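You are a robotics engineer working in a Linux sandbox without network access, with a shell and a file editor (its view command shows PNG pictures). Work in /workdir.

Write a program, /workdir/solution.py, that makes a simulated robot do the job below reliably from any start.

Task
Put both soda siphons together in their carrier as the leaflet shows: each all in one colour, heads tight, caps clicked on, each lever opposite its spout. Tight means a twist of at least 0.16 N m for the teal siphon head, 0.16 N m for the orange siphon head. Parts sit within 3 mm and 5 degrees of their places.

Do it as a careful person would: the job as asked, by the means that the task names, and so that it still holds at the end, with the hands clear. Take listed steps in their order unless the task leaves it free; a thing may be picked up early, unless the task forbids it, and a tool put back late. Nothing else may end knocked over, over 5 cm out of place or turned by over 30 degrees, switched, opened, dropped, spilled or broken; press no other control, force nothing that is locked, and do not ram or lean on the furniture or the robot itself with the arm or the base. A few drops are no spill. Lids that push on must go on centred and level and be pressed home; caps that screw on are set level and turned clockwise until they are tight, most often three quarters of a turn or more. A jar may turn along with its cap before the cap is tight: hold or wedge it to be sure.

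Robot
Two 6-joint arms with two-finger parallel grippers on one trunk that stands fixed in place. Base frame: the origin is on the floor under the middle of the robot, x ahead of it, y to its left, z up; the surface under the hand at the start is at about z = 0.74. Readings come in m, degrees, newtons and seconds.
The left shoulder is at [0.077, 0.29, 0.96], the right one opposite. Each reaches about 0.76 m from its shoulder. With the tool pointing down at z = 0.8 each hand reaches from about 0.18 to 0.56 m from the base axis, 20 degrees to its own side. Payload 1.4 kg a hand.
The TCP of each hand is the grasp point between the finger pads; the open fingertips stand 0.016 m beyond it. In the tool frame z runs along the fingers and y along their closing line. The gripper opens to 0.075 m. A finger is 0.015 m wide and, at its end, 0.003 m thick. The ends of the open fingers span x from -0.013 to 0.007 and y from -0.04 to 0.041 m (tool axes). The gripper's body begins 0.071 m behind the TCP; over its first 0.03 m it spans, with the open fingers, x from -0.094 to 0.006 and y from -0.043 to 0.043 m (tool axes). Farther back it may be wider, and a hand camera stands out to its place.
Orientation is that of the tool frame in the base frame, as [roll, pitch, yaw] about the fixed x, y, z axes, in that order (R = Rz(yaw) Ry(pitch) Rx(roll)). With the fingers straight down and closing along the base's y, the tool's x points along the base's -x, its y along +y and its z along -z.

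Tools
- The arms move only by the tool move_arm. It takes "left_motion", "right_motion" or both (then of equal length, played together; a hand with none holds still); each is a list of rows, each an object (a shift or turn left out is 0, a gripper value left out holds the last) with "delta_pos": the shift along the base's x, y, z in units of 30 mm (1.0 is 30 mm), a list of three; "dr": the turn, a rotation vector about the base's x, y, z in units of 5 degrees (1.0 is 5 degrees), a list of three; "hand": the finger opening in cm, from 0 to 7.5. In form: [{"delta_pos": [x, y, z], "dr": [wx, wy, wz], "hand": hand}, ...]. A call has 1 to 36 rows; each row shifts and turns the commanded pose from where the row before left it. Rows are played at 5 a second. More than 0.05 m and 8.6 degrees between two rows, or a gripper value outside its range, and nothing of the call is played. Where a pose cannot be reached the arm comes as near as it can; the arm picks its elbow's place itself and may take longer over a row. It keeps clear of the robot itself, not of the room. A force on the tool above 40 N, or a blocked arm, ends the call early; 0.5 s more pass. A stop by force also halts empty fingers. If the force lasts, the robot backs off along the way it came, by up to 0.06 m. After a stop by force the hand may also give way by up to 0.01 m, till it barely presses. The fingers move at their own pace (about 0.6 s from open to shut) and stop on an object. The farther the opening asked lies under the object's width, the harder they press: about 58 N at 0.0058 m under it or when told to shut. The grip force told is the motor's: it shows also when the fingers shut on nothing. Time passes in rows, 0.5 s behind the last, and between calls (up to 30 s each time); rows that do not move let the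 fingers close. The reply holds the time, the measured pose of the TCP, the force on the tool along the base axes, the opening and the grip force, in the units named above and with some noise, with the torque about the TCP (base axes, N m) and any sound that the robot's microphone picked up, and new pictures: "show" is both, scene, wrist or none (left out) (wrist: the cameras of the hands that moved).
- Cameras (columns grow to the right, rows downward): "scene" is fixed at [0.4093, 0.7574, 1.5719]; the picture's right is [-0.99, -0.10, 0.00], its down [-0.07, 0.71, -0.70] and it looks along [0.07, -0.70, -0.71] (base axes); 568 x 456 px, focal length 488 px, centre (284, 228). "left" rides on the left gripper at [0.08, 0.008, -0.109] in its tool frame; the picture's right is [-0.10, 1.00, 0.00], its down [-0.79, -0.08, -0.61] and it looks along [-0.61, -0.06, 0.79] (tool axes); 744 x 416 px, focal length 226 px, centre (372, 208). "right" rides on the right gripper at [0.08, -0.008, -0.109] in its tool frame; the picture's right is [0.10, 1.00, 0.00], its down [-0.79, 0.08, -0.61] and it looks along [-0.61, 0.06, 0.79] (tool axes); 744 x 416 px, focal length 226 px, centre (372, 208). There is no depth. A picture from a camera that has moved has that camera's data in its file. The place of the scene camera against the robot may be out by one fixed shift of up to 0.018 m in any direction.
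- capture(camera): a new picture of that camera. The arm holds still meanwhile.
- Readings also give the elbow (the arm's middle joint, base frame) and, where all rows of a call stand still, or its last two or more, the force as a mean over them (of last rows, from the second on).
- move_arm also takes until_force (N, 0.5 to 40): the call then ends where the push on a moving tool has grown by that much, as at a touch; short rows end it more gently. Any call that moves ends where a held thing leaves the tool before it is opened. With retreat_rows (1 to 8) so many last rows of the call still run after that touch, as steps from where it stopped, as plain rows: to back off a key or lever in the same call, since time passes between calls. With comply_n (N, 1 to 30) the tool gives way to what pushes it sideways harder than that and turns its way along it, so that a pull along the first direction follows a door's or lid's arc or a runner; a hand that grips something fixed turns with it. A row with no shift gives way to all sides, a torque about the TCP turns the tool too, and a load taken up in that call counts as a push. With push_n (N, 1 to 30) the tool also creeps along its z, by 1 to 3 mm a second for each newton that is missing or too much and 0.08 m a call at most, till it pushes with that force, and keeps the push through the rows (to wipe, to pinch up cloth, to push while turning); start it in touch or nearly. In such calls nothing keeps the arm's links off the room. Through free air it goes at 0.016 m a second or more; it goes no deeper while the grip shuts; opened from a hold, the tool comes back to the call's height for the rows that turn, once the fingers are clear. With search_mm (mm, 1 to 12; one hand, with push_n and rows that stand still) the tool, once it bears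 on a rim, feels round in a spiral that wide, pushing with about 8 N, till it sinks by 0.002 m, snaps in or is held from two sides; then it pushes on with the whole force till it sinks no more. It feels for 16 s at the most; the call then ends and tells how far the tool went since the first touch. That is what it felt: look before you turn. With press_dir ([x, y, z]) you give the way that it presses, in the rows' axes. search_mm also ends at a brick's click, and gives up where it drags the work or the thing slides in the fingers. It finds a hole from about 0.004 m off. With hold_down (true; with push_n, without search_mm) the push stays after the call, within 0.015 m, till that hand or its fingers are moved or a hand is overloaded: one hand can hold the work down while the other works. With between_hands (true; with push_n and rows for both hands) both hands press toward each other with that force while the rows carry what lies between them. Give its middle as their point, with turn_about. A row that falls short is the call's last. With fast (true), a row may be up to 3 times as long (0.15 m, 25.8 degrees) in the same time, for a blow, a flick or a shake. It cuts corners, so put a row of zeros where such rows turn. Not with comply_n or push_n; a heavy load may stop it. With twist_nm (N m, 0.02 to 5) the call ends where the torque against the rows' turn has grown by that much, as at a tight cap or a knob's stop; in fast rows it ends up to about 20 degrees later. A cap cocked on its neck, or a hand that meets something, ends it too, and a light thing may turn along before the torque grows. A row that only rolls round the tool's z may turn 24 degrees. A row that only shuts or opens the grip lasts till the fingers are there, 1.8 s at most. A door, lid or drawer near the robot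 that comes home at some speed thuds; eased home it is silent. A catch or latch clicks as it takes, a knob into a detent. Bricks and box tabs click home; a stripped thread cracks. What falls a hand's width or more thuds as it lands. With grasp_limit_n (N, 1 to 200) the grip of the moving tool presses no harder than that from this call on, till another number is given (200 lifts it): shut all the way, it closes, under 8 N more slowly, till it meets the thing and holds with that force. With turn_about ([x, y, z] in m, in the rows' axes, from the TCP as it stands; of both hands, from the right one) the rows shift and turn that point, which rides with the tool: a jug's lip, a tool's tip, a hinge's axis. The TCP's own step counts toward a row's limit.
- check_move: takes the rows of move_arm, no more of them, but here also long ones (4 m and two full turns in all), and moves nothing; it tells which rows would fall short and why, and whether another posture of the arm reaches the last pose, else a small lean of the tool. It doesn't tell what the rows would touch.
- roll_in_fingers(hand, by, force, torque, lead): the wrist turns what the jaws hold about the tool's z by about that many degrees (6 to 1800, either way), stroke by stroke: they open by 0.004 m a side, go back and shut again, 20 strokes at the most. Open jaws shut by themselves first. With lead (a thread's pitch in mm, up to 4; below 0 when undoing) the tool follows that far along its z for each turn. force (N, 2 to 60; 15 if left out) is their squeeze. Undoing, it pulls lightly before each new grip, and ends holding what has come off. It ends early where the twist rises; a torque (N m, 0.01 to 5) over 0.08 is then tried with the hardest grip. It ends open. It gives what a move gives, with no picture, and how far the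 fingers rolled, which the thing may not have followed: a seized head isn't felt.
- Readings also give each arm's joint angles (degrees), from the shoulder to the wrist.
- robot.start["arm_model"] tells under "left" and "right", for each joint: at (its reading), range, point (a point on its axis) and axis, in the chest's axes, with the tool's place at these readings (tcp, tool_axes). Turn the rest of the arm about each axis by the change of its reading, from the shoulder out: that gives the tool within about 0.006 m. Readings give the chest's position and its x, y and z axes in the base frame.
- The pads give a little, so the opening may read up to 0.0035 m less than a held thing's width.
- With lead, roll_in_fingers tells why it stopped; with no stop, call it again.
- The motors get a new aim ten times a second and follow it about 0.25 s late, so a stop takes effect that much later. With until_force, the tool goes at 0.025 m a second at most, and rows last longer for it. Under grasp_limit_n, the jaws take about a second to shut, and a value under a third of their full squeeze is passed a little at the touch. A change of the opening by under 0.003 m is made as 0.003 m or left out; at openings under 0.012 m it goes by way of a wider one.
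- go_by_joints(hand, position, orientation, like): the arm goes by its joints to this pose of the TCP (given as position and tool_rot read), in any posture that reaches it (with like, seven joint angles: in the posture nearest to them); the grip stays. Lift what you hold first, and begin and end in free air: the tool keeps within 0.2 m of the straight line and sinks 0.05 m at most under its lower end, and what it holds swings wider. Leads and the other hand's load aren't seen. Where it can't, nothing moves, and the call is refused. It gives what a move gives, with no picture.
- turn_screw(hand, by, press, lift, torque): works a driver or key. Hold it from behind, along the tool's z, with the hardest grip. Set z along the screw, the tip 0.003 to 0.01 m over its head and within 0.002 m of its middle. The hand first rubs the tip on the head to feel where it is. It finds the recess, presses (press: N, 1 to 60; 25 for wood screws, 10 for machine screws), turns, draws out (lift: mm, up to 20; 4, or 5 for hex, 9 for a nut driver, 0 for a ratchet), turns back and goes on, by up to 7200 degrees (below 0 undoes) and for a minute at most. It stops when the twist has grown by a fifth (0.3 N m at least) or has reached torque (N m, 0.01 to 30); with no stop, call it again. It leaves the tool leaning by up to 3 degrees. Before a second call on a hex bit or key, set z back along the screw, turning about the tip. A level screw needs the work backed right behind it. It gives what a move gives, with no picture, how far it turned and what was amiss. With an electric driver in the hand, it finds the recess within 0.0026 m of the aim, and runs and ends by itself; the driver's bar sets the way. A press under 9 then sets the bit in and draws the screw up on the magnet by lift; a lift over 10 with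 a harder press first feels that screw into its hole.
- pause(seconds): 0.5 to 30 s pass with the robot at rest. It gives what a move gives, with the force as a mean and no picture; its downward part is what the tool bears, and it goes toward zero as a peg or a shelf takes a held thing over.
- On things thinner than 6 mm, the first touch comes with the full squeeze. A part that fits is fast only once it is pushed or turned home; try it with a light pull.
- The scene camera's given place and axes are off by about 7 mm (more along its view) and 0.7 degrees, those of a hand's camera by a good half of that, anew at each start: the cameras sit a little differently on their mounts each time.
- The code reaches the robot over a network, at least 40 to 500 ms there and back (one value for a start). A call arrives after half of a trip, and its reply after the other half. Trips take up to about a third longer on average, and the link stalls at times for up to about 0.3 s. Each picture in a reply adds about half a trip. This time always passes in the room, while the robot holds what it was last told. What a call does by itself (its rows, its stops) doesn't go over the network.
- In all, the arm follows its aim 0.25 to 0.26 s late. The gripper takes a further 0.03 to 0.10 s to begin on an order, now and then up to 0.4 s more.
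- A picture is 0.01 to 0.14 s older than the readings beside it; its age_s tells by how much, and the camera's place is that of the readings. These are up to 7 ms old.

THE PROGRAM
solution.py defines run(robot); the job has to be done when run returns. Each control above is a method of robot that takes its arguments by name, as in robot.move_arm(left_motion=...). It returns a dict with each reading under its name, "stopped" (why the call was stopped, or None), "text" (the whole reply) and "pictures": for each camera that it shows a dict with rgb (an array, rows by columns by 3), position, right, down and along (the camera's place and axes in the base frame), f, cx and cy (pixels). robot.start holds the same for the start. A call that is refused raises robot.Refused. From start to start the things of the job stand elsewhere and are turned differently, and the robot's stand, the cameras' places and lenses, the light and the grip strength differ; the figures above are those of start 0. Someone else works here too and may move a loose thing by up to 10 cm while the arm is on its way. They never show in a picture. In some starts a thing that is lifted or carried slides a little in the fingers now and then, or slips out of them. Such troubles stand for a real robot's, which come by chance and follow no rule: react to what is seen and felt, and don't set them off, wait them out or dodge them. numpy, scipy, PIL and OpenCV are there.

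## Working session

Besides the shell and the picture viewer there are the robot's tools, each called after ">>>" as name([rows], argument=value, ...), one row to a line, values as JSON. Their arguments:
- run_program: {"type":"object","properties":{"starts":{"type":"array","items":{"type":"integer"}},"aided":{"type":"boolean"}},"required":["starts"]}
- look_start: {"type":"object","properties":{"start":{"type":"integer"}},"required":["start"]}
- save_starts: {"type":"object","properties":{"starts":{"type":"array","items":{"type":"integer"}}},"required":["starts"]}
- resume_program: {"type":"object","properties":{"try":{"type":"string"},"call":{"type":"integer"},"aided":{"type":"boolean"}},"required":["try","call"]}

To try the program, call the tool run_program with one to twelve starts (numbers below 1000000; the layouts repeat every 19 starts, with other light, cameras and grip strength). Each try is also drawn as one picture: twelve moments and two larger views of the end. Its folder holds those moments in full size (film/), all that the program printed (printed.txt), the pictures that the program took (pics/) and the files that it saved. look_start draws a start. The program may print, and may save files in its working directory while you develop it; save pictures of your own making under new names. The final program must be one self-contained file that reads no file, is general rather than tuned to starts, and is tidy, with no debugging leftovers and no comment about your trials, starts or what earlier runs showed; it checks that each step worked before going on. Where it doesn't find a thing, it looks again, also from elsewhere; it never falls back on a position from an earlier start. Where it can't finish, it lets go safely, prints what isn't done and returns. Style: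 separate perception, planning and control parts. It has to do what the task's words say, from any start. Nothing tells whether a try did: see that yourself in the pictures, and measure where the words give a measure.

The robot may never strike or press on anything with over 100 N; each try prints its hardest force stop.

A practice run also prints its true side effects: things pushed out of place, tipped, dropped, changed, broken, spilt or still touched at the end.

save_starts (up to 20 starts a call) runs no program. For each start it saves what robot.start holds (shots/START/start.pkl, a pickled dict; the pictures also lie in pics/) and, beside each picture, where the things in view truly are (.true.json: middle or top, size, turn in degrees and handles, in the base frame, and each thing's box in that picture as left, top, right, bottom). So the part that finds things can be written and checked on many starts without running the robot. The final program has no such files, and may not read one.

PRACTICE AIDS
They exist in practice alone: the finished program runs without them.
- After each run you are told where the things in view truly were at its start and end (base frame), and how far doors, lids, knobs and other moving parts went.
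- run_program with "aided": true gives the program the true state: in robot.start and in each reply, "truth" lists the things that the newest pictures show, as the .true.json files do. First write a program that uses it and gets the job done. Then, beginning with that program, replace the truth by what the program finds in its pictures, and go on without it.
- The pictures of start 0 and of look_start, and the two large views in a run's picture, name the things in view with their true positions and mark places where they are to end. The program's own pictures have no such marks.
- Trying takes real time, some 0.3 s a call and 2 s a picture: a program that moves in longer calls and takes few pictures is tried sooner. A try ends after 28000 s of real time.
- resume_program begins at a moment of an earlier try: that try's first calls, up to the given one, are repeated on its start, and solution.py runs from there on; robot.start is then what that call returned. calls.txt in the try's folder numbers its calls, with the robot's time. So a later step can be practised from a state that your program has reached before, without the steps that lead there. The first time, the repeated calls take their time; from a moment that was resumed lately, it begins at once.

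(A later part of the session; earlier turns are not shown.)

```bash
cd /workdir && cat src/job.py
```

```text
# ======================================================================================
# Control: moving through free air and looking about
# ======================================================================================

# Tool poses of the left hand that overlook the table from a safe height: x, y, bearing, tilt, roll.
LOOKOUTS = [(0.35, 0.25, -10, 6, 70), (0.37, 0.12, -30, 8, -15), (0.48, 0.14, -10, 30, 10), (0.48, 0.4, -5, 30, -20), (0.34, 0.35, 15, 6, -60)]


class Scout:
    """Both arms and all cameras, working on the estimate of the world."""

    def __init__(self, robot):
        self.robot, self.world = robot, World(robot.start)
        self.arms = {hand: Arm(robot, self.world, hand) for hand in self.world.hands.values()}
        self.chance = np.random.default_rng(0)

    def go(self, hand, goal, gap=None):
        """Takes a hand to a posture if there is a free way."""
        route = find_route(self.world, hand, goal, max(hand.gap, gap or 0))
        if route is not None and (gap is not None or span(hand.reading, goal) > 0.02):
            self.arms[hand].follow_route(route, gap)
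        return route is not None

    def park(self, hand):
        return self.go(hand, parking_posture(self.world, hand))

    def travel(self, hand, postures, gap=None):
        """Takes a hand to the first of these postures; the other hand makes way for all of them."""
        other, widest = self.world.other(hand), max(hand.gap, gap or 0)
        if not np.isfinite(postures).all():
            return False
        crowded = min(clearance(hand, postures, widest, other.bodies()) - clearance(hand, postures, widest, [])) < -0.01
        return not crowded and self.go(hand, postures[0], gap) or self.park(other) and self.go(hand, postures[0], gap)

    def watch(self, hand, points, **wishes):
        """Takes a hand's camera to where it sees the points."""
        goal = find_viewpoint(self.world, hand, points, **wishes)
        return goal is not None and self.go(hand, goal)

    def look(self, name, with_fingers=False):
        picture = self.robot.capture(camera=name)['pictures'][name]
        return self.world.take_in(self.world.view_of(name, picture), with_fingers)

    def find(self, things, views, near=None):
        """Seeks in so many of the latest views those of the things that are unknown or were missed.

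        Returns the points where one of them may be, though the views don't settle it.
        """
        world = self.world
        finder, new, hints = Finder(world, world.views[-views:]), [], []
        for thing in [thing for thing in things if thing.missed or not thing.found]:
            hints += finder.find(thing, near)
            new += [thing] * thing.found
        for tube in world.tubes:
            if world.stand in new and not tube.found and not tube.upset:
                tube.reset(world.stand.T @ tube.berths[0][1], six((0.3 * MM, 0.3 * MM, 0), (DEG, DEG, 0)), Thing.SNUG, world.stand)
        for rider in [thing for thing in world.known() if any(support in new for support in thing.supports())]:
            rider.missed = False
        for view in finder.views if new else []:
            world.fit(view, new)
        return hints

    def tour(self, hand, wanted, scatter=0.0):
        """Looks over the hand's half of the table, seeking the wanted things in each picture."""
        sign = 1 if hand.side == 'left' else -1
        for k, lookout in enumerate(LOOKOUTS):
            x, y, bearing, tilt, roll = self.chance.normal(lookout, scatter * np.array([0.03, 0.06, 15, 6, 15]))
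            goal = hand.readings_for(tool_pose((x, sign * y, 0.99 + 0.03 * scatter), sign * bearing * DEG, tilt * DEG, sign * roll * DEG))
            if (np.isfinite(strain(goal)) and clearance(hand, goal[None], 0.075, obstacles_for(self.world, hand))[0] > 0.015
                    and self.travel(hand, goal[None], (0.075, 0.03)[k % 2])):
                self.look(hand.side, with_fingers=not scatter)
                for hint in self.find(wanted, 3)[:scatter > 0]:
                    self.glance(hint, nearest=0.22, least_drop=40 * DEG)
                    self.find(wanted, 2)
                if not scatter:
                    self.world.table_edge = Finder(self.world, self.world.views).table_edge() or self.world.table_edge
                elif all(thing.found for thing in wanted):
                    return
        self.park(hand)

    def survey(self):
        """Finds the big things first and learns the arms' errors from them, then finds the small ones."""
        world = self.world
        big = [world.carrier, *world.bottles, world.stand]
        for name in ('scene', *world.hands):
            self.look(name, with_fingers=True)
            world.table_edge = Finder(world, world.views).table_edge() or world.table_edge
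            self.find(big, 3)
        for hand in self.arms:
            self.tour(hand, big)
        self.look('scene')
        self.find(big, World.MEMORY)
        world.go_over()
        world.leaflet.reset(Finder(world, world.views).leaflet_pose(), np.zeros(6), Thing.SLIDES)
        wanted = [thing for thing in world.things if thing.kind != 'tube']
        self.find(wanted, World.MEMORY)
        for hand in self.arms:
            if not all(thing.found for thing in wanted):
                self.tour(hand, wanted, scatter=1.0)

    def empty_hands(self, point):
        """The hands that hold nothing, the one whose arm stands nearer to a point first."""
        return sorted((hand for hand in self.arms if self.world.load_of(hand) is None), key=lambda hand: norm(point - hand.foot.T[:3, 3]))

    def glance(self, point, **wishes):
        """Looks at a point from somewhere new, with an empty hand's camera if one can get there."""
        for hand in self.empty_hands(point):
            if self.watch(hand, np.array([point]), chance=self.chance, **wishes):
                return self.look(hand.side)
        return self.look('scene')

    def check_spin(self, thing, views):
        """Turns a head or cap to where its spout or lever shows in those of the latest views that look down on it.

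        Returns whether they show it clearly.
        """
        above = [view for view in self.world.views[-views:] if unit(view.camera.T[:3, 3] - thing.middle)[2] > 0.35]
        error, clear = Finder(self.world, above).spin_error(thing)
        thing.put(thing.T @ turn('z', error), thing.parent)
        return clear

    def read_spin(self, thing):
        self.look('scene')
        for views in (2, 3, 4):
            self.glance(thing.middle, through=[thing], least_drop=50 * DEG)
            if self.check_spin(thing, views):
                break

    def shows_in(self, part, support, seat, cameras):
        """Whether a part can be seen at about a seat in its support."""
        top = carry(seat, part.shape.skin.max(0) * UP)
        part.reset(seat, np.zeros(6), Thing.SNUG, support)
        part.loosen(six((0.7 * MM, 0.7 * MM, 1.5 * MM), DEG), pose(top))
        sightings = [self.look(name).get(part) for name in cameras]
        for _ in range(2):
            if not any(sighting and sighting.proves for sighting in sightings):
                sightings.append(self.glance(top, through=[part]).get(part))
        part.missed = not any(sighting and sighting.proves for sighting in sightings)
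        return not part.missed

    def search(self, thing):
        """Seeks a thing that is unknown or was missed: in the holes nearby, around its last place, then all over the table."""
        world, last, hints = self.world, thing.middle, []
        for support, place in [(thing.parent, inverse(thing.parent.T) @ thing.T)] if thing.supports() else thing.berths:
            if support in world.known() and norm((support.T @ place)[:2, 3] - last[:2]) < 0.06:
                if self.shows_in(thing, support, support.T @ place, ()):
                    return None if thing.kind in ROUND else self.read_spin(thing)
                thing.lose()
        for name in ('scene', *world.hands):
            self.look(name)
        for looks in range(3, 8) if thing.found or thing.upset else ():
            if looks > 3:
                self.glance(hints[0] if hints and looks % 2 else last, nearest=0.25, least_drop=40 * DEG)
            hints = self.find([thing], looks, near=(last, 0.14 + 0.04 * (looks - 3)))
            if thing.found:
                break
            thing.upset = True
        for hand in self.empty_hands(last) * 2:
            if not thing.found:
                self.tour(hand, [thing], scatter=1.0)
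        if not thing.found:
            raise Setback(f'the {thing.name} is nowhere to be seen')
        thing.upset = True

    def review(self, things):
        """Searches for those of the things that are in doubt, each after what it stands on."""
        for thing in things:
            for each in (*thing.supports()[::-1], thing):
                if (each.missed or not each.found) and each.parent not in self.arms:
                    self.search(each)


# ======================================================================================
# Control: taking things and putting them down
# ======================================================================================

# For each kind of part: the grip's force in N, how much that may squash it, and how high it is lifted.
HANDLING = {'bottle': (40, 5 * MM, 0.063), 'seal': (1.5, 9 * MM, 0.04), 'tube': (20, 5 * MM, 0.075),
            'head': (40, 5 * MM, 0.045), 'pin': (25, 5 * MM, 0.04), 'cap': (25, 5 * MM, 0.04)}


class Handler(Scout):
    """Moves loose parts."""

    def hover(self, hand, tool, rise, gap=None):
        """Takes a hand to straight above a pose."""
        if not self.travel(hand, hand.readings_for(shift(z=[rise, 0]) @ tool), gap):
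            raise Setback(f'the {hand.name} finds no free way')
        self.arms[hand].clear_height = tool[2, 3] + rise

    def rise(self, hand):
        """Lifts a hand straight up from among the things, as far as it reaches."""
        arm = self.arms[hand]
        heights = np.linspace(arm.clear_height - hand.T[2, 3], 0, 12)
        reached = np.isfinite(strain(hand.readings_for(shift(z=heights) @ hand.T), DEG))
        if reached.any() and heights[reached][0] > 5 * MM:
            arm.glide(shift(z=heights[reached][0]) @ hand.T)

    def check_sight(self, hand, *things):
        """Looks with a hand's camera, and makes sure that the things are still where they are believed."""
        self.arms[hand].check_grip()
        for load in self.world.loads():
            load.shake(3 if load.missed else 0.3)
        self.look(hand.side)
        for thing in things:
            if thing.missed:
                raise Setback(f"the {thing.name} isn't where it was")

    def approach(self, part, leg):
        """Brings the fingers to a part. Returns False if it turns out to lie too far from where the leg was planned."""
        hand, arm = leg.hand, self.arms[leg.hand]
        grasp = inverse(part.T) @ leg.tool
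        self.hover(hand, leg.tool, leg.rise, leg.width + OPENING)
        for thing in (part, *part.supports()):
            thing.shake()
        self.check_sight(hand, part, *part.supports())
        if (abs(mismatch(leg.tool, part.T @ grasp)) > six(0.01, 8 * DEG)).any():
            return False
        arm.trim(shift(z=leg.rise) @ part.T @ grasp, six((3 * MM, 3 * MM, 12 * MM), 4 * DEG), pulses=5)
        arm.glide(shift(z=4 * MM) @ part.T @ grasp)
        self.check_sight(hand)
        arm.trim(part.T @ grasp, six(MM, 2 * DEG))
        return True

    def take(self, part, leg):
        """Gets hold of a part and lifts it. The fingers centre it, and in a proper grasp they square it up."""
        if not self.approach(part, leg):
            return
        hand, (force, squash, _) = leg.hand, HANDLING[part.kind]
        self.arms[hand].fingers(0, force)
        if hand.gap < 2 * MM or not -squash < hand.gap - leg.width < (6 if leg.makeshift else 2) * MM:
            part.shake(4)
            raise Setback(f'the fingers missed the {part.name}')
        held = inverse(hand.T) @ part.T
        if leg.makeshift:
            held = shift(y=-(held @ leg.grasp)[1, 3]) @ held
        else:
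            nearest = held[:3, 3] - (held[:3, 3] @ held[:3, 2]) * held[:3, 2]
            squaring = np.cross(held[:3, 2], held[:3, 2] * (1, 0, 1))
            held = shift(y=-nearest[1]) @ about(nearest, displacement(six(0, squaring))) @ held
        part.reset(hand.T @ held, np.zeros(6), Thing.IN_GRIP, hand)
        part.shake(3 if leg.makeshift else 1)
        self.rise(hand)
        self.check_sight(hand, part)

    def release(self, hand, part, support, play):
        part.attach(support, play)
        self.arms[hand].fingers(hand.gap + OPENING)

    def set_down(self, part, leg):
        """Puts a held part on the table; one that has shifted out of sight is let go a little higher."""
        hand, arm = leg.hand, self.arms[leg.hand]
        self.hover(hand, leg.tool, leg.rise)
        self.check_sight(hand)
        arm.glide(shift(z=7 * MM) @ leg.place @ inverse(part.T) @ hand.T, free=not part.missed)
        self.check_sight(hand)
        if not part.missed:
            arm.trim(shift(z=MM) @ leg.place @ inverse(part.T) @ hand.T, six((5 * MM, 5 * MM, 1.2 * MM), (1.5 * DEG, 1.5 * DEG, 4 * DEG)), part.middle)
        landing = pose((part.middle - carry(leg.place, part.shape.middle)) * (1, 1, 0)) @ leg.place
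        self.release(hand, part, None, Thing.SLIDES)
        part.reset(landing, 2 * Thing.SLIDES + (abs(landing[2, 2]) < 0.5) * six(0.2 * MM, DEG), Thing.SLIDES)
        part.upset = True
        self.rise(hand)
        self.check_sight(hand, part)

    def put_aside(self, part):
        """Sets a held part down on a free spot of the table."""
        tables = table_poses(self.world, part)
        leg = Transfer(self.world, part, np.concatenate(tables), (0, 0.045)).best_leg() if tables else None
        if leg is None:
            raise Setback(f'there is nowhere to put the {part.name} down')
        self.set_down(part, leg)

    def drag(self, part):
        """Draws a part over the table with a fingertip on its top."""
        plan = find_drag(self.world, part)
        if plan is None:
            raise Setback(f"no hand can get at the {part.name}")
        leg, way = plan
        if self.approach(part, leg):
            fractions, pushes = np.r_[np.zeros(4), eased(14), 1, 1, 1], 5 * np.r_[0.4, 0.8, np.ones(17), 0.5, 0]
            self.arms[leg.hand].bear_down(leg.hand.readings_for(pose(np.outer(fractions, way)) @ leg.hand.T), pushes)
            part.put(pose(way) @ part.T)
            part.missed = part.upset = True
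            self.rise(leg.hand)
            self.search(part)

    def fetch(self, part):
        """Moves a part that lies awkwardly on the table to a better place, by whatever hold can be had."""
        leg = any_take(self.world, part)
        if leg is None:
            return self.drag(part)
        self.take(part, leg)
< truncated lines 294-380 >
... fingers')

    def line_up(self, hand, joint, cameras):
        """Holds the part square to its base, a little above the hole."""
        arm, height = self.arms[hand], joint.depth + 0.012
        arm.glide(joint.tool(height))
        for k in range(2):
            self.look_at_joint(hand, joint, cameras)
            if joint.part.kind == 'cap' and k == 0:
                self.check_spin(joint.base, 3)
            turned = abs(joint.offset()[3:]).max()
            arm.trim(joint.tool(height), six((2 * MM, 2 * MM, 4 * MM), 1.2 * DEG), joint.part.T[:3, 3], pulses=8)
            if turned < 5 * DEG:
                break
        arm.glide(joint.tool(joint.depth + 0.006), step=0.004)

    def enter(self, hand, joint, cameras):
        """Aims the part at its hole along the arc that the shoulder alone will give, then lowers it along that arc."""
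        arm, part = self.arms[hand], joint.part
        tolerance = six((joint.aim, joint.aim, 1.5 * MM), (2.2 * DEG, 2.2 * DEG, 1.3 * DEG if part.kind == 'cap' else 5 * DEG))
        for looks in range(6):
            arc = joint_twists(hand.frames(hand.reading), joint.seat(joint.depth)[:3, 3])[:3, 1]
            start, axes = pose(-unit(arc) * 3.5 * MM) @ joint.tool(joint.depth), along(np.zeros(3), arc)[:3, :3]
            if looks and abs(arm.error(start, part.T[:3, 3], tolerance, axes)[0]).max() < 1.2 + 0.2 * looks:
                break
            arm.trim(start, tolerance, part.T[:3, 3], axes, pulses=14)
            self.look_at_joint(hand, joint, cameras)
        kicks = arm.kicks
        for _ in range(8):
            left = joint.offset()[2] - (joint.depth - 0.005)
            if left < 0.7 * MM:
                break
            arm.pulse(np.eye(6)[1] * min(left, 0.003) / norm(arc))
        arm.kicks = kicks  # kicks that met the base teach nothing about the joints
        if joint.depth > 0.015:
            self.look_at_joint(hand, joint, cameras)
        if joint.offset()[2] > joint.depth - (0.8 if part.kind == 'seal' else 2.5) * MM:
            raise Setback(f"the {part.name} doesn't go in")

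    def push_home(self, hand, joint):
        """Lowers a part that has entered, and presses it where it needs that."""
        arm, kind = self.arms[hand], joint.part.kind
        if kind == 'cap':
            arm.fingers(0, 50)
            arm.heard = ''
            for force in (18, 22, 26):
                if 'snap' not in arm.heard:
                    arm.press(force)
            joint.clicked = 'snap' in arm.heard
        elif kind == 'head':
            arm.press(5)
        else:
            for _ in range(2):
                if joint.offset()[2] > 2.5 * MM:
                    arm.glide(joint.tool(0), step=0.004 + 0.03 * joint.offset()[2], free=False)
        self.check_sight(hand, joint.part)
        if joint.offset()[2] > 6.5 * MM:
            raise Setback(f'the {joint.part.name} stops short of its seat')

    def confirm(self, joint, cameras):
        """Looks whether a part that is no longer held sits in its seat."""
        part, kind = joint.part, joint.part.kind
        top, seat = part.shape.skin.max(0) * UP, joint.seat()
        if self.shows_in(part, joint.base, seat @ turn('z', joint.offset()[5]), cameras):
            aside, height = norm((carry(part.T, top) - carry(joint.seat(), top))[:2]), joint.offset()[2]
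            allowed = {'bottle': 5, 'cap': 1.5 if joint.clicked else 0.8}.get(kind, 2.5) * MM
            joint.confirmed = aside < 3 * MM and height < allowed
        if joint.confirmed:
            play = 1.0 if kind in ('bottle', 'head') else 0.3
            part.expect(joint.seat(), six((play * MM, play * MM, (1.3 if kind == 'head' else 0.3) * MM), (play * DEG, play * DEG, 1)), joint.base)
        return joint.confirmed

    def fit(self, joint):
        """Brings a part to its base and puts it home."""
        part = joint.part
        joint.tries, joint.confirmed = joint.tries + 1, False
        self.review([joint.base, part])
        if part.parent is joint.base and self.confirm(joint, ()):
            return
        for load in self.world.loads():
            if load is not part or joint.tries % 3 == 0:
                self.put_aside(load)
        self.review([part])
        hand = self.bring(part, joint.goals, joint.rises)
        for thing in (joint.base, *joint.base.supports()):
            thing.shake()
        self.check_sight(hand, part, joint.base, *joint.base.supports())
        cameras = self.call_observer(hand, joint)
        self.line_up(hand, joint, cameras)
        self.enter(hand, joint, cameras)
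        self.push_home(hand, joint)
        self.release(hand, part, joint.base, Thing.LOOSE)
        self.arms[hand].clear_height = hand.T[2, 3] + 0.04
        self.rise(hand)
        if not self.confirm(joint, [hand.side, *cameras]):
            raise Setback(f"the {part.name} doesn't sit in its place")


# ======================================================================================
# The job: screwing a head on
# ======================================================================================

class Thread:
    """A head on its bottle, and what is known of the turning so far."""
    PITCH, FOOT, SEAT = 0.003, 0.154, 0.145

    def __init__(self, joint):
        self.joint, self.head, self.bottle = joint, joint.part, joint.base
        self.turned, self.free_torques, self.hard_strokes, self.hard_turn = 0.0, [], 0, 0.0
        self.faced = False

    def height(self):
        return (inverse(self.bottle.T) @ self.head.T)[2, 3]

    def tight(self):
        """The head is down on its seat, and has gone on resisting while the bottle was pressed into its pocket."""
        return self.hard_strokes >= 2 or self.hard_turn > 500 * DEG

    def advance(self, angle):
        """Moves the head's estimate by a clockwise turn."""
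        sink = np.clip(self.PITCH * angle / (2 * math.pi), 0, max(self.height() - self.SEAT, 0))
        self.head.put(self.head.T @ turn('z', -angle) @ shift(z=-sink), self.bottle)
        self.head.loosen(six((0.2 * MM, 0.2 * MM, 0.1 * MM + 0.6 * sink), 0.3 * DEG), self.head.T)
        self.bottle.loosen(six((0.7 * MM, 0.7 * MM, 0), (0.2 * DEG, 0.2 * DEG, 0)), self.bottle.T)
        self.bottle.parent.shake()
        self.turned += angle


class Assembler(Fitter):
    """Takes the leaflet's steps in their order."""
    TRIES = 8

    def swing_to(self, sweep, bearing):
        """Takes the open fingers around the head to a bearing, and shuts them on it."""
        hand, arm, head = sweep.hand, self.arms[sweep.hand], sweep.head
        now = sweep.bearing()
        if norm(hand.T[:3, 3] - sweep.tool(now)[:3, 3]) > 0.012 or not sweep.last - 0.2 < now < sweep.first + 0.2:
            self.hover(hand, sweep.tool(bearing), 0.035, Sweep.OPEN + 0.01)
            self.check_sight(hand, head)
            arm.trim(sweep.tool(bearing, 0.035), six((3 * MM, 3 * MM, 12 * MM), 4 * DEG), pulses=5)
            arm.glide(sweep.tool(bearing, 0.003))
        else:
            way = eased(3 + int(abs(bearing - now) / (6 * DEG)))
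            arm.run(hand.readings_for(sweep.tool(now + (bearing - now) * way, 0.001 + 0.005 * np.sin(math.pi * way) ** 0.5)))
        self.check_sight(hand, head, head.parent)
        arm.trim(sweep.tool(bearing), six((1.5 * MM, 1.5 * MM, 1.2 * MM), (2.5 * DEG, 2.5 * DEG, 5 * DEG)))
        arm.fingers(0, 40)
        if not 22 * MM < hand.gap < 36 * MM:
            raise Setback(f'the fingers missed the {head.name}')

    def stroke(self, thread, sweep, angle, push, exactly=False):
        """Turns the head clockwise by an angle while pushing down. Returns the torque about the upright at the end."""
        hand, arm = sweep.hand, self.arms[sweep.hand]
        self.swing_to(sweep, (sweep.first + sweep.last + angle) / 2)
        start, way = sweep.bearing(), eased(4 + int(abs(angle) / (5 * DEG)))
        end = np.clip(start - angle, sweep.last - 2 * DEG, sweep.first + 2 * DEG)
        rows = np.arange(len(way))
        pushes = np.minimum(push * np.minimum((rows + 1) / 4, 1), 10 + 2.5 * rows[::-1])
        try:
            torque = arm.bear_down(hand.readings_for(sweep.tool(start + (end - start) * way)), pushes)
            if exactly:
                arm.trim(sweep.tool(end), six(2 * MM, (2.5 * DEG, 2.5 * DEG, DEG)), pulses=5)
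        finally:
            thread.advance(start - sweep.bearing())
        arm.fingers(Sweep.OPEN)
        return torque

    def sweep_for(self, thread):
        self.review([thread.head])
        sweep = find_sweep(self.world, thread.head)
        if sweep is None:
            raise Setback(f'no hand can turn the {thread.head.name}')
        other = self.world.other(sweep.hand)
        postures = sweep.hand.readings_for(sweep.tool(np.linspace(sweep.first, sweep.last, 9)))
        if clearance(sweep.hand, postures, Sweep.OPEN, other.bodies()).min() < 0.035:
            self.park(other)
        return sweep

    def tighten(self, thread):
        """Screws the head down stroke by stroke. Pushing down wedges the bottle against turning along."""
        sweep = self.sweep_for(thread)
        while not thread.tight():
            if thread.turned > 500 * DEG and thread.height() > thread.FOOT - 1.5 * MM:
                thread.turned, thread.joint.confirmed = 0.0, False
                raise Setback(f"the {thread.head.name}'s thread doesn't take")
            if thread.turned > 2200 * DEG:
                raise Setback(f"the {thread.head.name} doesn't get tight")
            hard, before = thread.height() < thread.SEAT + 1.5 * MM or thread.turned > 1150 * DEG, thread.turned
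            torque = self.stroke(thread, sweep, sweep.first - sweep.last, 20 if hard else 8)
            if not hard:
                thread.free_torques.append(torque)
            elif thread.height() < thread.SEAT + 1.2 * MM:
                thread.hard_turn += thread.turned - before
                thread.hard_strokes += torque > np.median(thread.free_torques or [0.1]) + 0.08
        thread.joint.place = shift(z=thread.SEAT)
        thread.head.expect(thread.joint.seat(), six(0.3 * MM, (0.3 * DEG, 0.3 * DEG, 1)), thread.bottle)

    def face_front(self, thread):
        """Turns the tight head on, with its bottle, till the spout points to the carrier's front."""
        head, carrier = thread.head, self.world.carrier
        for _ in range(4):
            for hand in self.arms:
                self.rise(hand)
            self.read_spin(head)
            ahead = wrap(heading(head.T[:2, 0]) - heading(carrier.T[:2, 0] * -np.sign(carrier.T[0, 0])))
            if abs(ahead) < 3 * DEG:
                break
            angle, sweep = (ahead + 25 * DEG) % (2 * math.pi) - 25 * DEG, self.sweep_for(thread)
            for strokes in range(math.ceil(abs(angle) / (sweep.first - sweep.last)), 0, -1):
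                before = thread.turned
                self.stroke(thread, sweep, angle / strokes, 2, exactly=strokes == 1)
                angle -= thread.turned - before
        thread.faced = True

    def clear_the_way(self):
        """Moves those parts elsewhere that the siphons would put out of reach once they stand in the carrier."""
        world = self.world
        siphons = [(part.shape, world.carrier.T @ shift(0, y, POCKET_FLOOR + z), 0) for y in (POCKET_Y, -POCKET_Y)
                   for part, z in ((world.bottles[0], 0), (world.heads[0], Thread.SEAT))]
        for part in (*world.seals, *world.heads, *world.pins, *world.caps):
            self.review([part])
            if part.parent in self.arms:
                self.put_aside(part)
            elif any_take(world, part, siphons) is None:
                self.fetch(part)

    def steps(self):
        """The leaflet's steps: what each is called, which siphon it is for, a test of whether it is done, and the action."""
        world = self.world
        seals, tubes, pins = (sorted(pair, key=lambda part: -part.T[1, 3]) for pair in (world.seals, world.tubes, world.pins))
        side = np.sign(world.carrier.T[1, 1])
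        joints = ([Joint(bottle, world.carrier, shift(0, side * y, POCKET_FLOOR), 33, 63, 0.8) for bottle, y in zip(world.bottles, (POCKET_Y, -POCKET_Y))]
                  + [Joint(*pair, shift(z=0.148), 7, 35, 0.35) for pair in zip(seals, world.bottles)]
                  + [Joint(*pair, shift(z=0.033), 130, 155, 0.4) for pair in zip(tubes, world.bottles)]
                  + [Joint(*pair, shift(z=Thread.FOOT), 9, 50, 0.45) for pair in zip(world.heads, world.bottles)]
                  + [Joint(*pair, shift(z=0.036), 20, 45, 0.35) for pair in zip(pins, world.heads)]
                  + [Joint(*pair, shift(z=0.0463), 9.5, 45, 0.35) for pair in zip(world.caps, world.heads)])
        steps = []
        for k, joint in enumerate(joints):
            colour = world.bottles[k % 2].colour
            steps.append(Step(f'fitting the {joint.part.kind}', colour, joint.made, functools.partial(self.fit, joint)))
            if joint.part.kind == 'head':
                thread = Thread(joint)
                steps += [Step('tightening the head', colour, thread.tight, functools.partial(self.tighten, thread)),
                          Step('turning the spout to the front', colour, lambda thread=thread: thread.faced, functools.partial(self.face_front, thread))]
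        return steps

    def attempt(self, action, recovering):
        """Returns whether an action went through without a setback."""
        try:
            if recovering:
                self.recover()
            action()
            return True
        except (Setback, ValueError) as setback:
            print(f'Setback: {setback}')
            return False

    def leave(self):
        """Puts down what is still held, and takes the hands clear."""
        for hand in self.arms:
            self.rise(hand)
        for load in self.world.loads():
            self.put_aside(load)
        for hand in self.arms:
            self.park(hand)

    def work(self):
        went_well = any(self.attempt(self.survey, k > 0) for k in range(3))
        went_well = any(self.attempt(self.clear_the_way, k > 0 or not went_well) for k in range(3))
        steps = self.steps()
        while (step := next(iter(open_steps(steps)), None)) and step.tries < self.TRIES:
            step.tries += 1
            went_well = self.attempt(step.action, not went_well)
        any(self.attempt(self.leave, k > 0 or not went_well) for k in range(3))
        for step in open_steps(steps):
            print(f'Not done: {step.name} of the {step.colour} siphon')


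class Step:
    def __init__(self, name, colour, done, action):
        self.name, self.colour, self.done, self.action, self.tries = name, colour, done, action, 0


def open_steps(steps):
    """The steps that aren't done, less those whose work a later step has already covered."""
    return [step for k, step in enumerate(steps) if not any(later.done() for later in steps[k:] if later.colour == step.colour)]


def run(robot):
    Assembler(robot).work()
```

```bash
cd /workdir && cat src/geometry.py src/control.py
```

```text
"""Puts two soda siphons together in their carrier, step by step as the leaflet shows.

Models      rigid poses, the arms' kinematics, and the shapes of the parts and the hands
Perception  one joint estimate of the things' poses and the arms' errors, fitted to every picture
Planning    grasps, places to take hold anew, viewpoints and free paths
Control     moves that allow for soft, sticking joints
The job     the leaflet's steps, each checked before the next

Lengths are in metres (outlines of shapes in millimetres) and angles in radians.
"""
import contextlib
import functools
import itertools
import math

import cv2
import numpy as np
from scipy import ndimage
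from scipy.linalg import block_diag
from scipy.sparse.csgraph import dijkstra
from scipy.spatial import ConvexHull
from scipy.spatial.transform import Rotation

MM, DEG = 0.001, math.pi / 180
UP = np.array([0.0, 0.0, 1.0])
TABLE = 0.74
norm = np.linalg.norm


# ======================================================================================
# Models: poses
# ======================================================================================

def unit(v):
    return np.asarray(v, float) / (norm(v, axis=-1, keepdims=True) + 1e-12)


def wrap(angle):
    return (angle + math.pi) % (2 * math.pi) - math.pi


def pose(p=(0, 0, 0), R=np.eye(3)):
    """A 4 x 4 pose, or an array of them."""
    T = np.zeros(np.broadcast_shapes(np.shape(p)[:-1], np.shape(R)[:-2]) + (4, 4))
    T[..., :3, :3], T[..., :3, 3], T[..., 3, 3] = R, p, 1
    return T


def shift(x=0.0, y=0.0, z=0.0):
    return pose(np.stack(np.broadcast_arrays(x, y, z), -1))


def turn(axis, angle):
    """The pose that turns about the 'x', 'y' or 'z' axis."""
    i, j = {'x': (1, 2), 'y': (2, 0), 'z': (0, 1)}[axis]
    T = np.tile(np.eye(4), np.shape(angle) + (1, 1))
    T[..., i, i] = T[..., j, j] = np.cos(angle)
    T[..., j, i], T[..., i, j] = np.sin(angle), -np.sin(angle)
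    return T


def inverse(T):
    R = np.swapaxes(T[..., :3, :3], -1, -2)
    return pose(-(R @ T[..., :3, 3:])[..., 0], R)


def carry(T, points):
    """One point or a list of points, moved by one pose or by each of an array of poses."""
    points = np.asarray(points, float)
    return points @ np.swapaxes(T[..., :3, :3], -1, -2) + (T[..., None, :3, 3] if points.ndim > 1 else T[..., :3, 3])


def displacement(twist):
    return pose(twist[:3], Rotation.from_rotvec(twist[3:]).as_matrix())


def rotation_vector(T):
    return Rotation.from_matrix(T[..., :3, :3]).as_rotvec()


def adjoint(T):
    """Takes a twist (shift, turn) from the frame T to the frame that T is given in."""
    A = np.zeros((6, 6))
    A[:3, :3] = A[3:, 3:] = T[:3, :3]
    A[:3, 3:] = np.cross(T[:3, 3], T[:3, :3].T).T
    return A


def about(point, T):
    """The motion T, made about a point instead of the origin."""
    return pose(point) @ T @ pose(-np.asarray(point))


def along(a, b):
    """A pose at a whose z axis points to b."""
    z = unit(np.subtract(b, a))
    x = unit(np.cross([0, 1, 0] if abs(z[1]) < 0.9 else [1, 0, 0], z))
    return pose(a, np.column_stack([x, np.cross(z, x), z]))


def between(A, B, fractions):
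    """Poses on the straight way from A to B."""
    t = np.asarray(fractions, float)[:, None]
    R = Rotation.from_rotvec(t * rotation_vector(B @ inverse(A))).as_matrix() @ A[:3, :3]
    return pose(A[:3, 3] * (1 - t) + B[:3, 3] * t, R)


def mismatch(A, B):
    """The shift and the turn that take the pose A to B."""
    return np.concatenate([B[..., :3, 3] - A[..., :3, 3], rotation_vector(B @ inverse(A))], -1)


def heading(v):
    return math.atan2(v[1], v[0])


def angle_between(a, b):
    return math.acos(np.clip(unit(a) @ unit(b), -1, 1))


# ======================================================================================
# Models: kinematics of one arm, in the frame of its foot
# ======================================================================================

FEET = {'left': (0.06, 0.3, 0.96), 'right': (0.06, -0.3, 0.96)}
SHOULDER, UPPER_ARM, FOREARM, WRIST = 0.02, 0.264, (0.245, 0.06), 0.074
WRIST_TO_TOOL = turn('y', math.pi) @ shift(0.044, 0, 0.1663)
JOINT_LOW = np.array([-140, -88, 28, -88, -88, -118]) * DEG
JOINT_HIGH = np.array([140, 118, 175, 88, 88, 118]) * DEG


def tool_pose(point, bearing, tilt, roll=0.0):
    """The fingers lean by `tilt` from straight down toward `bearing` and are rolled about themselves."""
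    return pose(point) @ turn('z', bearing) @ turn('y', math.pi - np.asarray(tilt)) @ turn('z', roll)


def joint_frames(q):
    """The frames of the six joints and, last, of the tool."""
    q = np.moveaxis(q, -1, 0)
    steps = [turn('z', q[0]), shift(x=SHOULDER) @ turn('y', q[1]), shift(z=UPPER_ARM) @ turn('y', q[2] - math.pi / 2),
             shift(FOREARM[0], 0, FOREARM[1]) @ turn('y', q[3] - math.pi / 2), shift(z=-WRIST) @ turn('x', q[4]),
             turn('z', q[5]), WRIST_TO_TOOL]
    return np.stack(list(itertools.accumulate(steps, np.matmul)), -3)


def forward(q):
    return joint_frames(q)[..., 6, :, :]


def joint_axes(frames):
    return frames[range(6), :3, [2, 1, 1, 1, 0, 2]]


def joint_twists(frames, point):
    """How a point on the tool shifts and turns for each joint's turn, as columns."""
    axes = joint_axes(frames)
    return np.hstack([np.cross(axes, point - frames[:6, :3, 3]), axes]).T


def joints_for(T):
    """The joint angles that put the tool at T, or NaN where it is out of reach."""
    W = T @ inverse(WRIST_TO_TOOL)
    x, y, z = np.moveaxis(W[..., :3, 3], -1, 0)
    yaw = np.arctan2(y, x)
    c, s = np.cos(yaw)[..., None], np.sin(yaw)[..., None]
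    ahead, aside = c * W[..., 0, :3] + s * W[..., 1, :3], c * W[..., 1, :3] - s * W[..., 0, :3]
    pitch = np.arctan2(ahead[..., 2], W[..., 2, 2])
    r, h = np.hypot(x, y) - SHOULDER + WRIST * np.sin(pitch), z + WRIST * np.cos(pitch)
    fore = math.hypot(*FOREARM)
    cosine = (r * r + h * h - UPPER_ARM ** 2 - fore ** 2) / (2 * UPPER_ARM * fore)
    bend = np.arccos(np.where(abs(cosine) <= 1, cosine, np.nan))
    shoulder = np.arctan2(r, h) - np.arctan2(fore * np.sin(bend), UPPER_ARM + fore * cosine)
    elbow = bend + math.pi / 2 - math.atan2(*FOREARM)
    return np.stack([yaw, shoulder, elbow, wrap(pitch + math.pi - shoulder - elbow),
                     -np.arcsin(aside[..., 2].clip(-1, 1)), np.arctan2(aside[..., 0], aside[..., 1])], -1)


def weight_torques(q):
    """About what the arm's own weight puts on each joint, in N m."""
    frames = joint_frames(q)
    at = frames[:, :3, 3]
    middles = np.array([at[0], (at[1] + at[2]) / 2, (at[2] + at[3]) / 2, (at[3] + at[4]) / 2, at[4],
                        carry(frames[6], (-0.039, 0, -0.086))])
    weights = np.outer([0, 1.3, 1.0, 0.45, 0.35, 0.6], -9.81 * UP)
    return np.array([axis @ np.cross(middles[j:] - at[j], weights[j:]).sum(0) for j, axis in enumerate(joint_axes(frames))])
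# ======================================================================================
# Control: one arm
# ======================================================================================

class Setback(Exception):
    """Something didn't go as planned; the step may be tried anew."""


def eased(rows):
    """Fractions of a way, row by row: speeding up over three rows, and slowing down over the last three."""
    middles = np.arange(rows) + 0.5
    speeds = np.minimum(np.minimum(middles, rows - middles), 3)
    return np.cumsum(speeds) / speeds.sum()


def row_lengths(postures):
    """How many rows of the longest kind each step between these postures would fill."""
    tools = forward(np.array(postures))
    steps = mismatch(tools[:-1], tools[1:])
    return np.maximum(norm(steps[:, :3], axis=1) / 0.046, norm(steps[:, 3:], axis=1) / (8 * DEG))


class Arm:
    """Drives an arm joint by joint. Each joint is a spring with dry friction, so its command has to lead it."""
    STIFFNESS = np.array([80, 80, 80, 10, 10, 10.0])
    FRICTION = np.array([[0.45, 0.47, 0.2, 0.58, 0.64, 0.68], [0, 0.11, 0.14, 0.41, 0.65, 0]]) * DEG  # unloaded, and for each N m
    BREAKAWAY, KICK_GAIN = np.array([1.1, 1.1, 0.85, 0.75, 0.75, 0.7]), np.array([2.4, 1.8, 2.4, 2.4, 2.4, 2.4])
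    WAYS, SUBSETS = np.array([[1], [-1]]), np.array(list(itertools.product((0, 1), repeat=6)))[1:]

    def __init__(self, robot, world, hand):
        self.robot, self.world, self.hand = robot, world, hand
        self.leads, self.kicks = self.WAYS * np.ones(6), self.WAYS * self.BREAKAWAY  # for both ways, in units of the friction
        self.command, self.heard, self.shut, self.opening = hand.reading.copy(), '', False, hand.gap
        self.grip_gap = 0.0  # the fingers' gap when they were last shut
        self.clear_height = 0.0  # straight below this, the hand is down among things

    def friction(self, reading):
        return self.FRICTION[0] + self.FRICTION[1] * abs(weight_torques(reading))

    def yielding(self, force, reading=None):
        """How far the joints' commands must lie off for the tool to exert a force."""
        frames = self.hand.frames(self.hand.reading if reading is None else reading)
        return joint_twists(frames, frames[6, :3, 3])[:3].T @ force / self.STIFFNESS

    @property
    def burden(self):
        load = self.world.load_of(self.hand)
        return UP * (0 if load is None else WEIGHTS[load.kind])

    @property
    def slack(self):
        """The commands' offset at which no joint creeps."""
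        return self.leads.mean(0) * self.friction(self.hand.reading) + self.yielding(self.burden)

    def call(self, method, path=None, **arguments):
        try:
            reply = method(**arguments)
        except self.robot.Refused as refusal:
            raise Setback(f'a move of the {self.hand.name} was refused: {refusal}') from refusal
        self.hand.follow(reply, path)
        self.world.other(self.hand).follow(reply)
        self.heard += ''.join(line for line in reply['text'].split('\n') if line.startswith('heard'))
        return reply

    def wait(self, seconds):
        return self.call(self.robot.pause, seconds=seconds)

    def reset_command(self):
        """Makes the robot's own command the pose at which the hand is; after a stop it isn't known."""
        reply, side = self.wait(0.5), self.hand.side
        self.command = self.hand.joints_in(reply)
        self.call(self.robot.go_by_joints, hand=side, position=reply[f'{side}_position'], orientation=reply[f'{side}_tool_rot'],
                  like=reply[f'{side}_joint angles'])

    def play(self, rows, path=None, **options):
        reply = self.call(self.robot.move_arm, path, **{f'{self.hand.side}_motion': rows}, **options)
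        if reply['stopped']:
            for load in self.world.loads() if 'left the tool' in reply['stopped'] else ():
                load.lose()
            self.reset_command()
            raise Setback(reply['stopped'])
        return reply

    def send(self, commands, path, gap=None):
        """Plays joint commands as rows, split up where a row would be too long."""
        stations = [self.command]
        for command, length in zip(commands, row_lengths([self.command, *commands])):
            stations += list(np.linspace(stations[-1], command, 2 + int(length))[1:])
        for first in range(0, len(stations) - 1, 36):
            own = np.array(stations[first:first + 37])
            steps = mismatch(forward(own[:-1]), forward(own[1:])) / six(0.03, 5 * DEG)
            rows = [{'delta_pos': step[:3].tolist(), 'dr': step[3:].tolist()} for step in steps]
            if gap is not None:
                rows[0]['hand'], self.shut, self.opening = float(np.clip(100 * gap, 0, 7.5)), False, gap
            reply = self.play(rows, path)
            self.command = own[-1]
        return reply

    def leading(self, path):
        """The commands that draw the joints along a path, the way each one turns at last, and how far."""
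        if not np.isfinite(path).all():
            raise Setback(f"the {self.hand.name} can't reach there")
        start, burden = self.hand.reading, self.burden
        moving = np.ptp(np.vstack([start, path]), axis=0) > 0.3 * DEG
        commands, way, turned_at = [], np.zeros(6), start
        for k, q in enumerate(path):
            ahead = path[min(k + 2, len(path) - 1)] - (path[k - 1] if k else start)
            new_way = np.where(moving & (abs(ahead) > 0.1 * DEG), np.sign(ahead), way)
            kick, turned_at = 1 + 0.3 * (new_way != way), np.where(new_way != way, q, turned_at)
            way = new_way
            lead = self.leads.mean(0) + way * kick * (self.leads[0] - self.leads[1]) / 2
            commands.append(np.where(moving, q, start) + lead * self.friction(q) + self.yielding(burden, q))
        return np.array(commands), way, abs(path[-1] - turned_at)

    def run(self, path, gap=None, free=True):
        """Follows joint readings row by row. In free air, what is left of the way corrects the leads."""
        commands, way, last_stretch = self.leading(path)
        self.send([*commands, commands[-1], commands[-1], np.where(way != 0, path[-1], self.hand.reading) + self.slack], path, gap)
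        miss = path[-1] - self.hand.reading
        if free and abs(miss).max() > 4 * DEG:
            self.reset_command()
            raise Setback(f"the {self.hand.name} didn't get there")
        if free:
            self.leads += 0.25 * (miss / self.friction(path[-1])).clip(-0.6, 0.6) * (last_stretch > 2 * DEG) * (way == self.WAYS)

    def bear_down(self, path, pushes):
        """Follows joint readings while pushing down by so much in each row. Returns the torque about z at their end.

        The robot stops an arm that lags too far behind its command, sooner in a call's last row.
        """
        gives = np.array([self.yielding(-UP, q) for q in path])
        lags = np.array([row_lengths([q, q + give])[0] for q, give in zip(path, gives)])
        pushes = np.minimum(pushes, np.append(np.full(len(path) - 1, 4.3), 2.0) / lags)
        reply = self.send(self.leading(path)[0] + gives * pushes[:, None], path)
        self.send([self.hand.reading + self.slack], [self.hand.reading])
        return reply[f'{self.hand.side}_wrist_torque'][2]

    def press(self, force):
        """Pushes down with about that force for a moment."""
        pushes = force * np.array([0.3, 0.6, 0.85, 1, 1, 1, 0.6, 0.25])
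        self.bear_down(np.tile(self.hand.reading, (len(pushes), 1)), pushes)

    def follow_route(self, route, gap=None):
        path, self.clear_height = [self.hand.reading], 0.0
        for q in route:
            rows = 3 + int(max(10 * row_lengths(np.linspace(path[-1], q, 9)).max(), span(path[-1], q) / 0.04))
            path += list(path[-1] + np.outer(eased(rows), q - path[-1]))
        self.run(np.array(path[1:]), gap)

    def glide(self, tool, step=0.012, **options):
        """Moves the tool along a straight line, by about `step` in each row."""
        way = mismatch(self.hand.T, tool)
        rows = 2 + int(max(norm(way[:3]), 0.15 * norm(way[3:])) / step)
        self.run(self.hand.readings_for(between(self.hand.T, tool, eased(rows))), **options)

    def pulse(self, turns):
        """Turns joints by about so much with one short kick, and learns how hard they need to be kicked."""
        start, ways, friction = self.hand.reading, np.sign(turns) == self.WAYS, self.friction(self.hand.reading)

        def strength(turned):
            return np.sign(turns) * self.KICK_GAIN * np.sqrt(np.maximum(turned * np.sign(turns), 0) / friction)

        kick = friction * ((self.kicks * ways).sum(0) + strength(turns))
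        self.send([start + self.slack + kick, start + self.slack + turns], [start + turns])
        self.kicks = self.kicks + ways * np.clip(0.4 * (strength(turns) - strength(self.hand.reading - start)), -0.15, 0.15)
        self.kicks = self.WAYS * np.clip(self.WAYS * self.kicks, self.BREAKAWAY - 0.5, self.BREAKAWAY + 0.8)

    def error(self, tool, point, tolerance, axes=np.eye(3)):
        """What is left of the way to `tool` at a point that rides with it, and the joints' effects, in tolerances."""
        T = self.hand.T
        weights = block_diag(axes.T, axes.T) / tolerance[:, None]
        miss = mismatch(pose(point), tool @ inverse(T) @ pose(point))
        return weights @ miss, weights @ joint_twists(self.hand.frames(self.hand.reading), point)

    def trim(self, tool, tolerance, point=None, axes=np.eye(3), pulses=12):
        """Nudges the tool to within a tolerance of a pose, each time with those joints that promise most."""
        held = np.zeros(3) if point is None else carry(inverse(self.hand.T), point)
        for _ in range(pulses):
            miss, J = self.error(tool, carry(self.hand.T, held), tolerance, axes)
            if abs(miss).max() < 1:
                return True
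            effects, options = (J * J).sum(0), []
            for used in self.SUBSETS:
                turns = np.linalg.solve((J * used).T @ (J * used) + np.diag(0.1 * effects), (J * used).T @ miss)
                left = miss - J @ turns
                options.append((left @ left + effects @ (0.1 * turns ** 2 + used * (0.07 * DEG) ** 2), turns))
            turns = min(options, key=lambda option: option[0])[1]
            if span(turns, 0) > 0.014:
                self.glide(tool)
            else:
                self.pulse(turns)
        return abs(self.error(tool, carry(self.hand.T, held), tolerance, axes)[0]).max() < 1

    def fingers(self, gap, force=None):
        """Opens the fingers to a gap, or shuts them with a force."""
        self.shut, self.opening = force is not None, gap or self.opening
        self.play([{'hand': float(np.clip(100 * gap, 0, 7.5))}], **({'grasp_limit_n': force} if self.shut else {}))
        self.grip_gap = self.hand.gap

    def check_grip(self):
        load = self.world.load_of(self.hand)
        if load is not None and self.hand.gap < 0.4 * self.grip_gap:
            load.lose()
            raise Setback(f'the {load.name} has slipped out of the fingers')
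```

```bash
cd /workdir && sed -n 286,385p src/job.py
```

```text
            self.search(part)

    def fetch(self, part):
        """Moves a part that lies awkwardly on the table to a better place, by whatever hold can be had."""
        leg = any_take(self.world, part)
        if leg is None:
            return self.drag(part)
        self.take(part, leg)
        if part.parent in self.arms:
            self.put_aside(part)

    def bring(self, part, goals, rises):
        """Gets hold of a part so that it can go to one of the goals, and hovers with it over that one."""
        for _ in range(9):
            leg = next_leg(self.world, part, goals(), rises())
            if leg is None and part.parent is None:
                self.fetch(part)
            elif leg is None:
                break
            elif part.parent not in self.arms:
                self.take(part, leg)
            elif leg.at_goal:
                self.hover(leg.hand, leg.tool, leg.rise)
                return leg.hand
            else:
                self.set_down(part, leg)
        raise Setback(f'there is no way to bring the {part.name} to its place')

    def recover(self):
        """After a setback, makes sure of what the hands still hold, and lifts them from among the things."""
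        next(iter(self.arms.values())).wait(1.5)
        for hand, arm in self.arms.items():
            with contextlib.suppress(Setback):
                arm.check_grip()
            if arm.shut and self.world.load_of(hand) is None:
                arm.fingers(max(arm.opening, hand.gap + 0.008))
            self.rise(hand)


# ======================================================================================
# The job: fitting a part to its base
# ======================================================================================

class Joint:
    """How a part sits on its base: where, how deep in, how high above that it is clear, and how nearly it must be aimed."""

    def __init__(self, part, base, place, depth, rise, aim):
        self.part, self.base, self.place = part, base, place
        self.depth, self.rise, self.aim = depth * MM, rise * MM, aim * MM
        self.confirmed, self.clicked, self.tries = False, False, 0
        part.berths.append((base, place))

    def made(self):
        return self.confirmed and self.part.found and self.part.parent is self.base and not self.part.missed

    def goals(self):
        return self.base.T @ self.place @ turn('z', SPINS[:1 if self.part.kind == 'cap' else None])

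    def rises(self):
        """How high the part must be lifted from where it is, and from how high it comes down on its base."""
        return self.rise if self.part.parent is self.base else HANDLING[self.part.kind][2], self.rise

    def seat(self, height=0.0):
        """The part's pose at a height above its home; all but caps may keep the turn that they have."""
        T = self.base.T @ self.place
        spin = 0 if self.part.kind == 'cap' else heading((inverse(T) @ self.part.T)[:2, 0])
        return T @ turn('z', spin) @ shift(z=height)

    def tool(self, height):
        """The pose of the hand that holds the part there."""
        return self.seat(height) @ inverse(self.part.T) @ self.part.parent.T

    def offset(self):
        """Where the part is, seen from its seat."""
        return mismatch(np.eye(4), inverse(self.seat()) @ self.part.T)


class Fitter(Handler):
    """Fits parts together."""

    def call_observer(self, hand, joint):
        """Brings the other hand's camera to see the joint from the side. Returns the cameras that see it."""
        other, seated = self.world.other(hand), hand.readings_for(joint.tool(0))
        points = carry(joint.seat(), np.outer([0.004, 0.008, 0.012], UP) + joint.depth * UP)
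        watched = self.watch(other, points, across=unit((points[0] - hand.camera.T[:3, 3]) * (1, 1, 0)),
                             also_clear=hand.bodies(seated) if np.isfinite(seated).all() else (), through=[joint.part],
                             chance=self.chance if joint.tries > 1 else None)
        return [other.side if watched else 'scene']

    def look_at_joint(self, hand, joint, cameras):
        self.check_sight(hand, joint.part, joint.base)
        for name in cameras:
            self.look(name)
            if joint.part.missed and name != 'scene':
                raise Setback(f'the {joint.part.name} has shifted in the fingers')

    def line_up(self, hand, joint, cameras):
        """Holds the part square to its base, a little above the hole."""
        arm, height = self.arms[hand], joint.depth + 0.012
        arm.glide(joint.tool(height))
```

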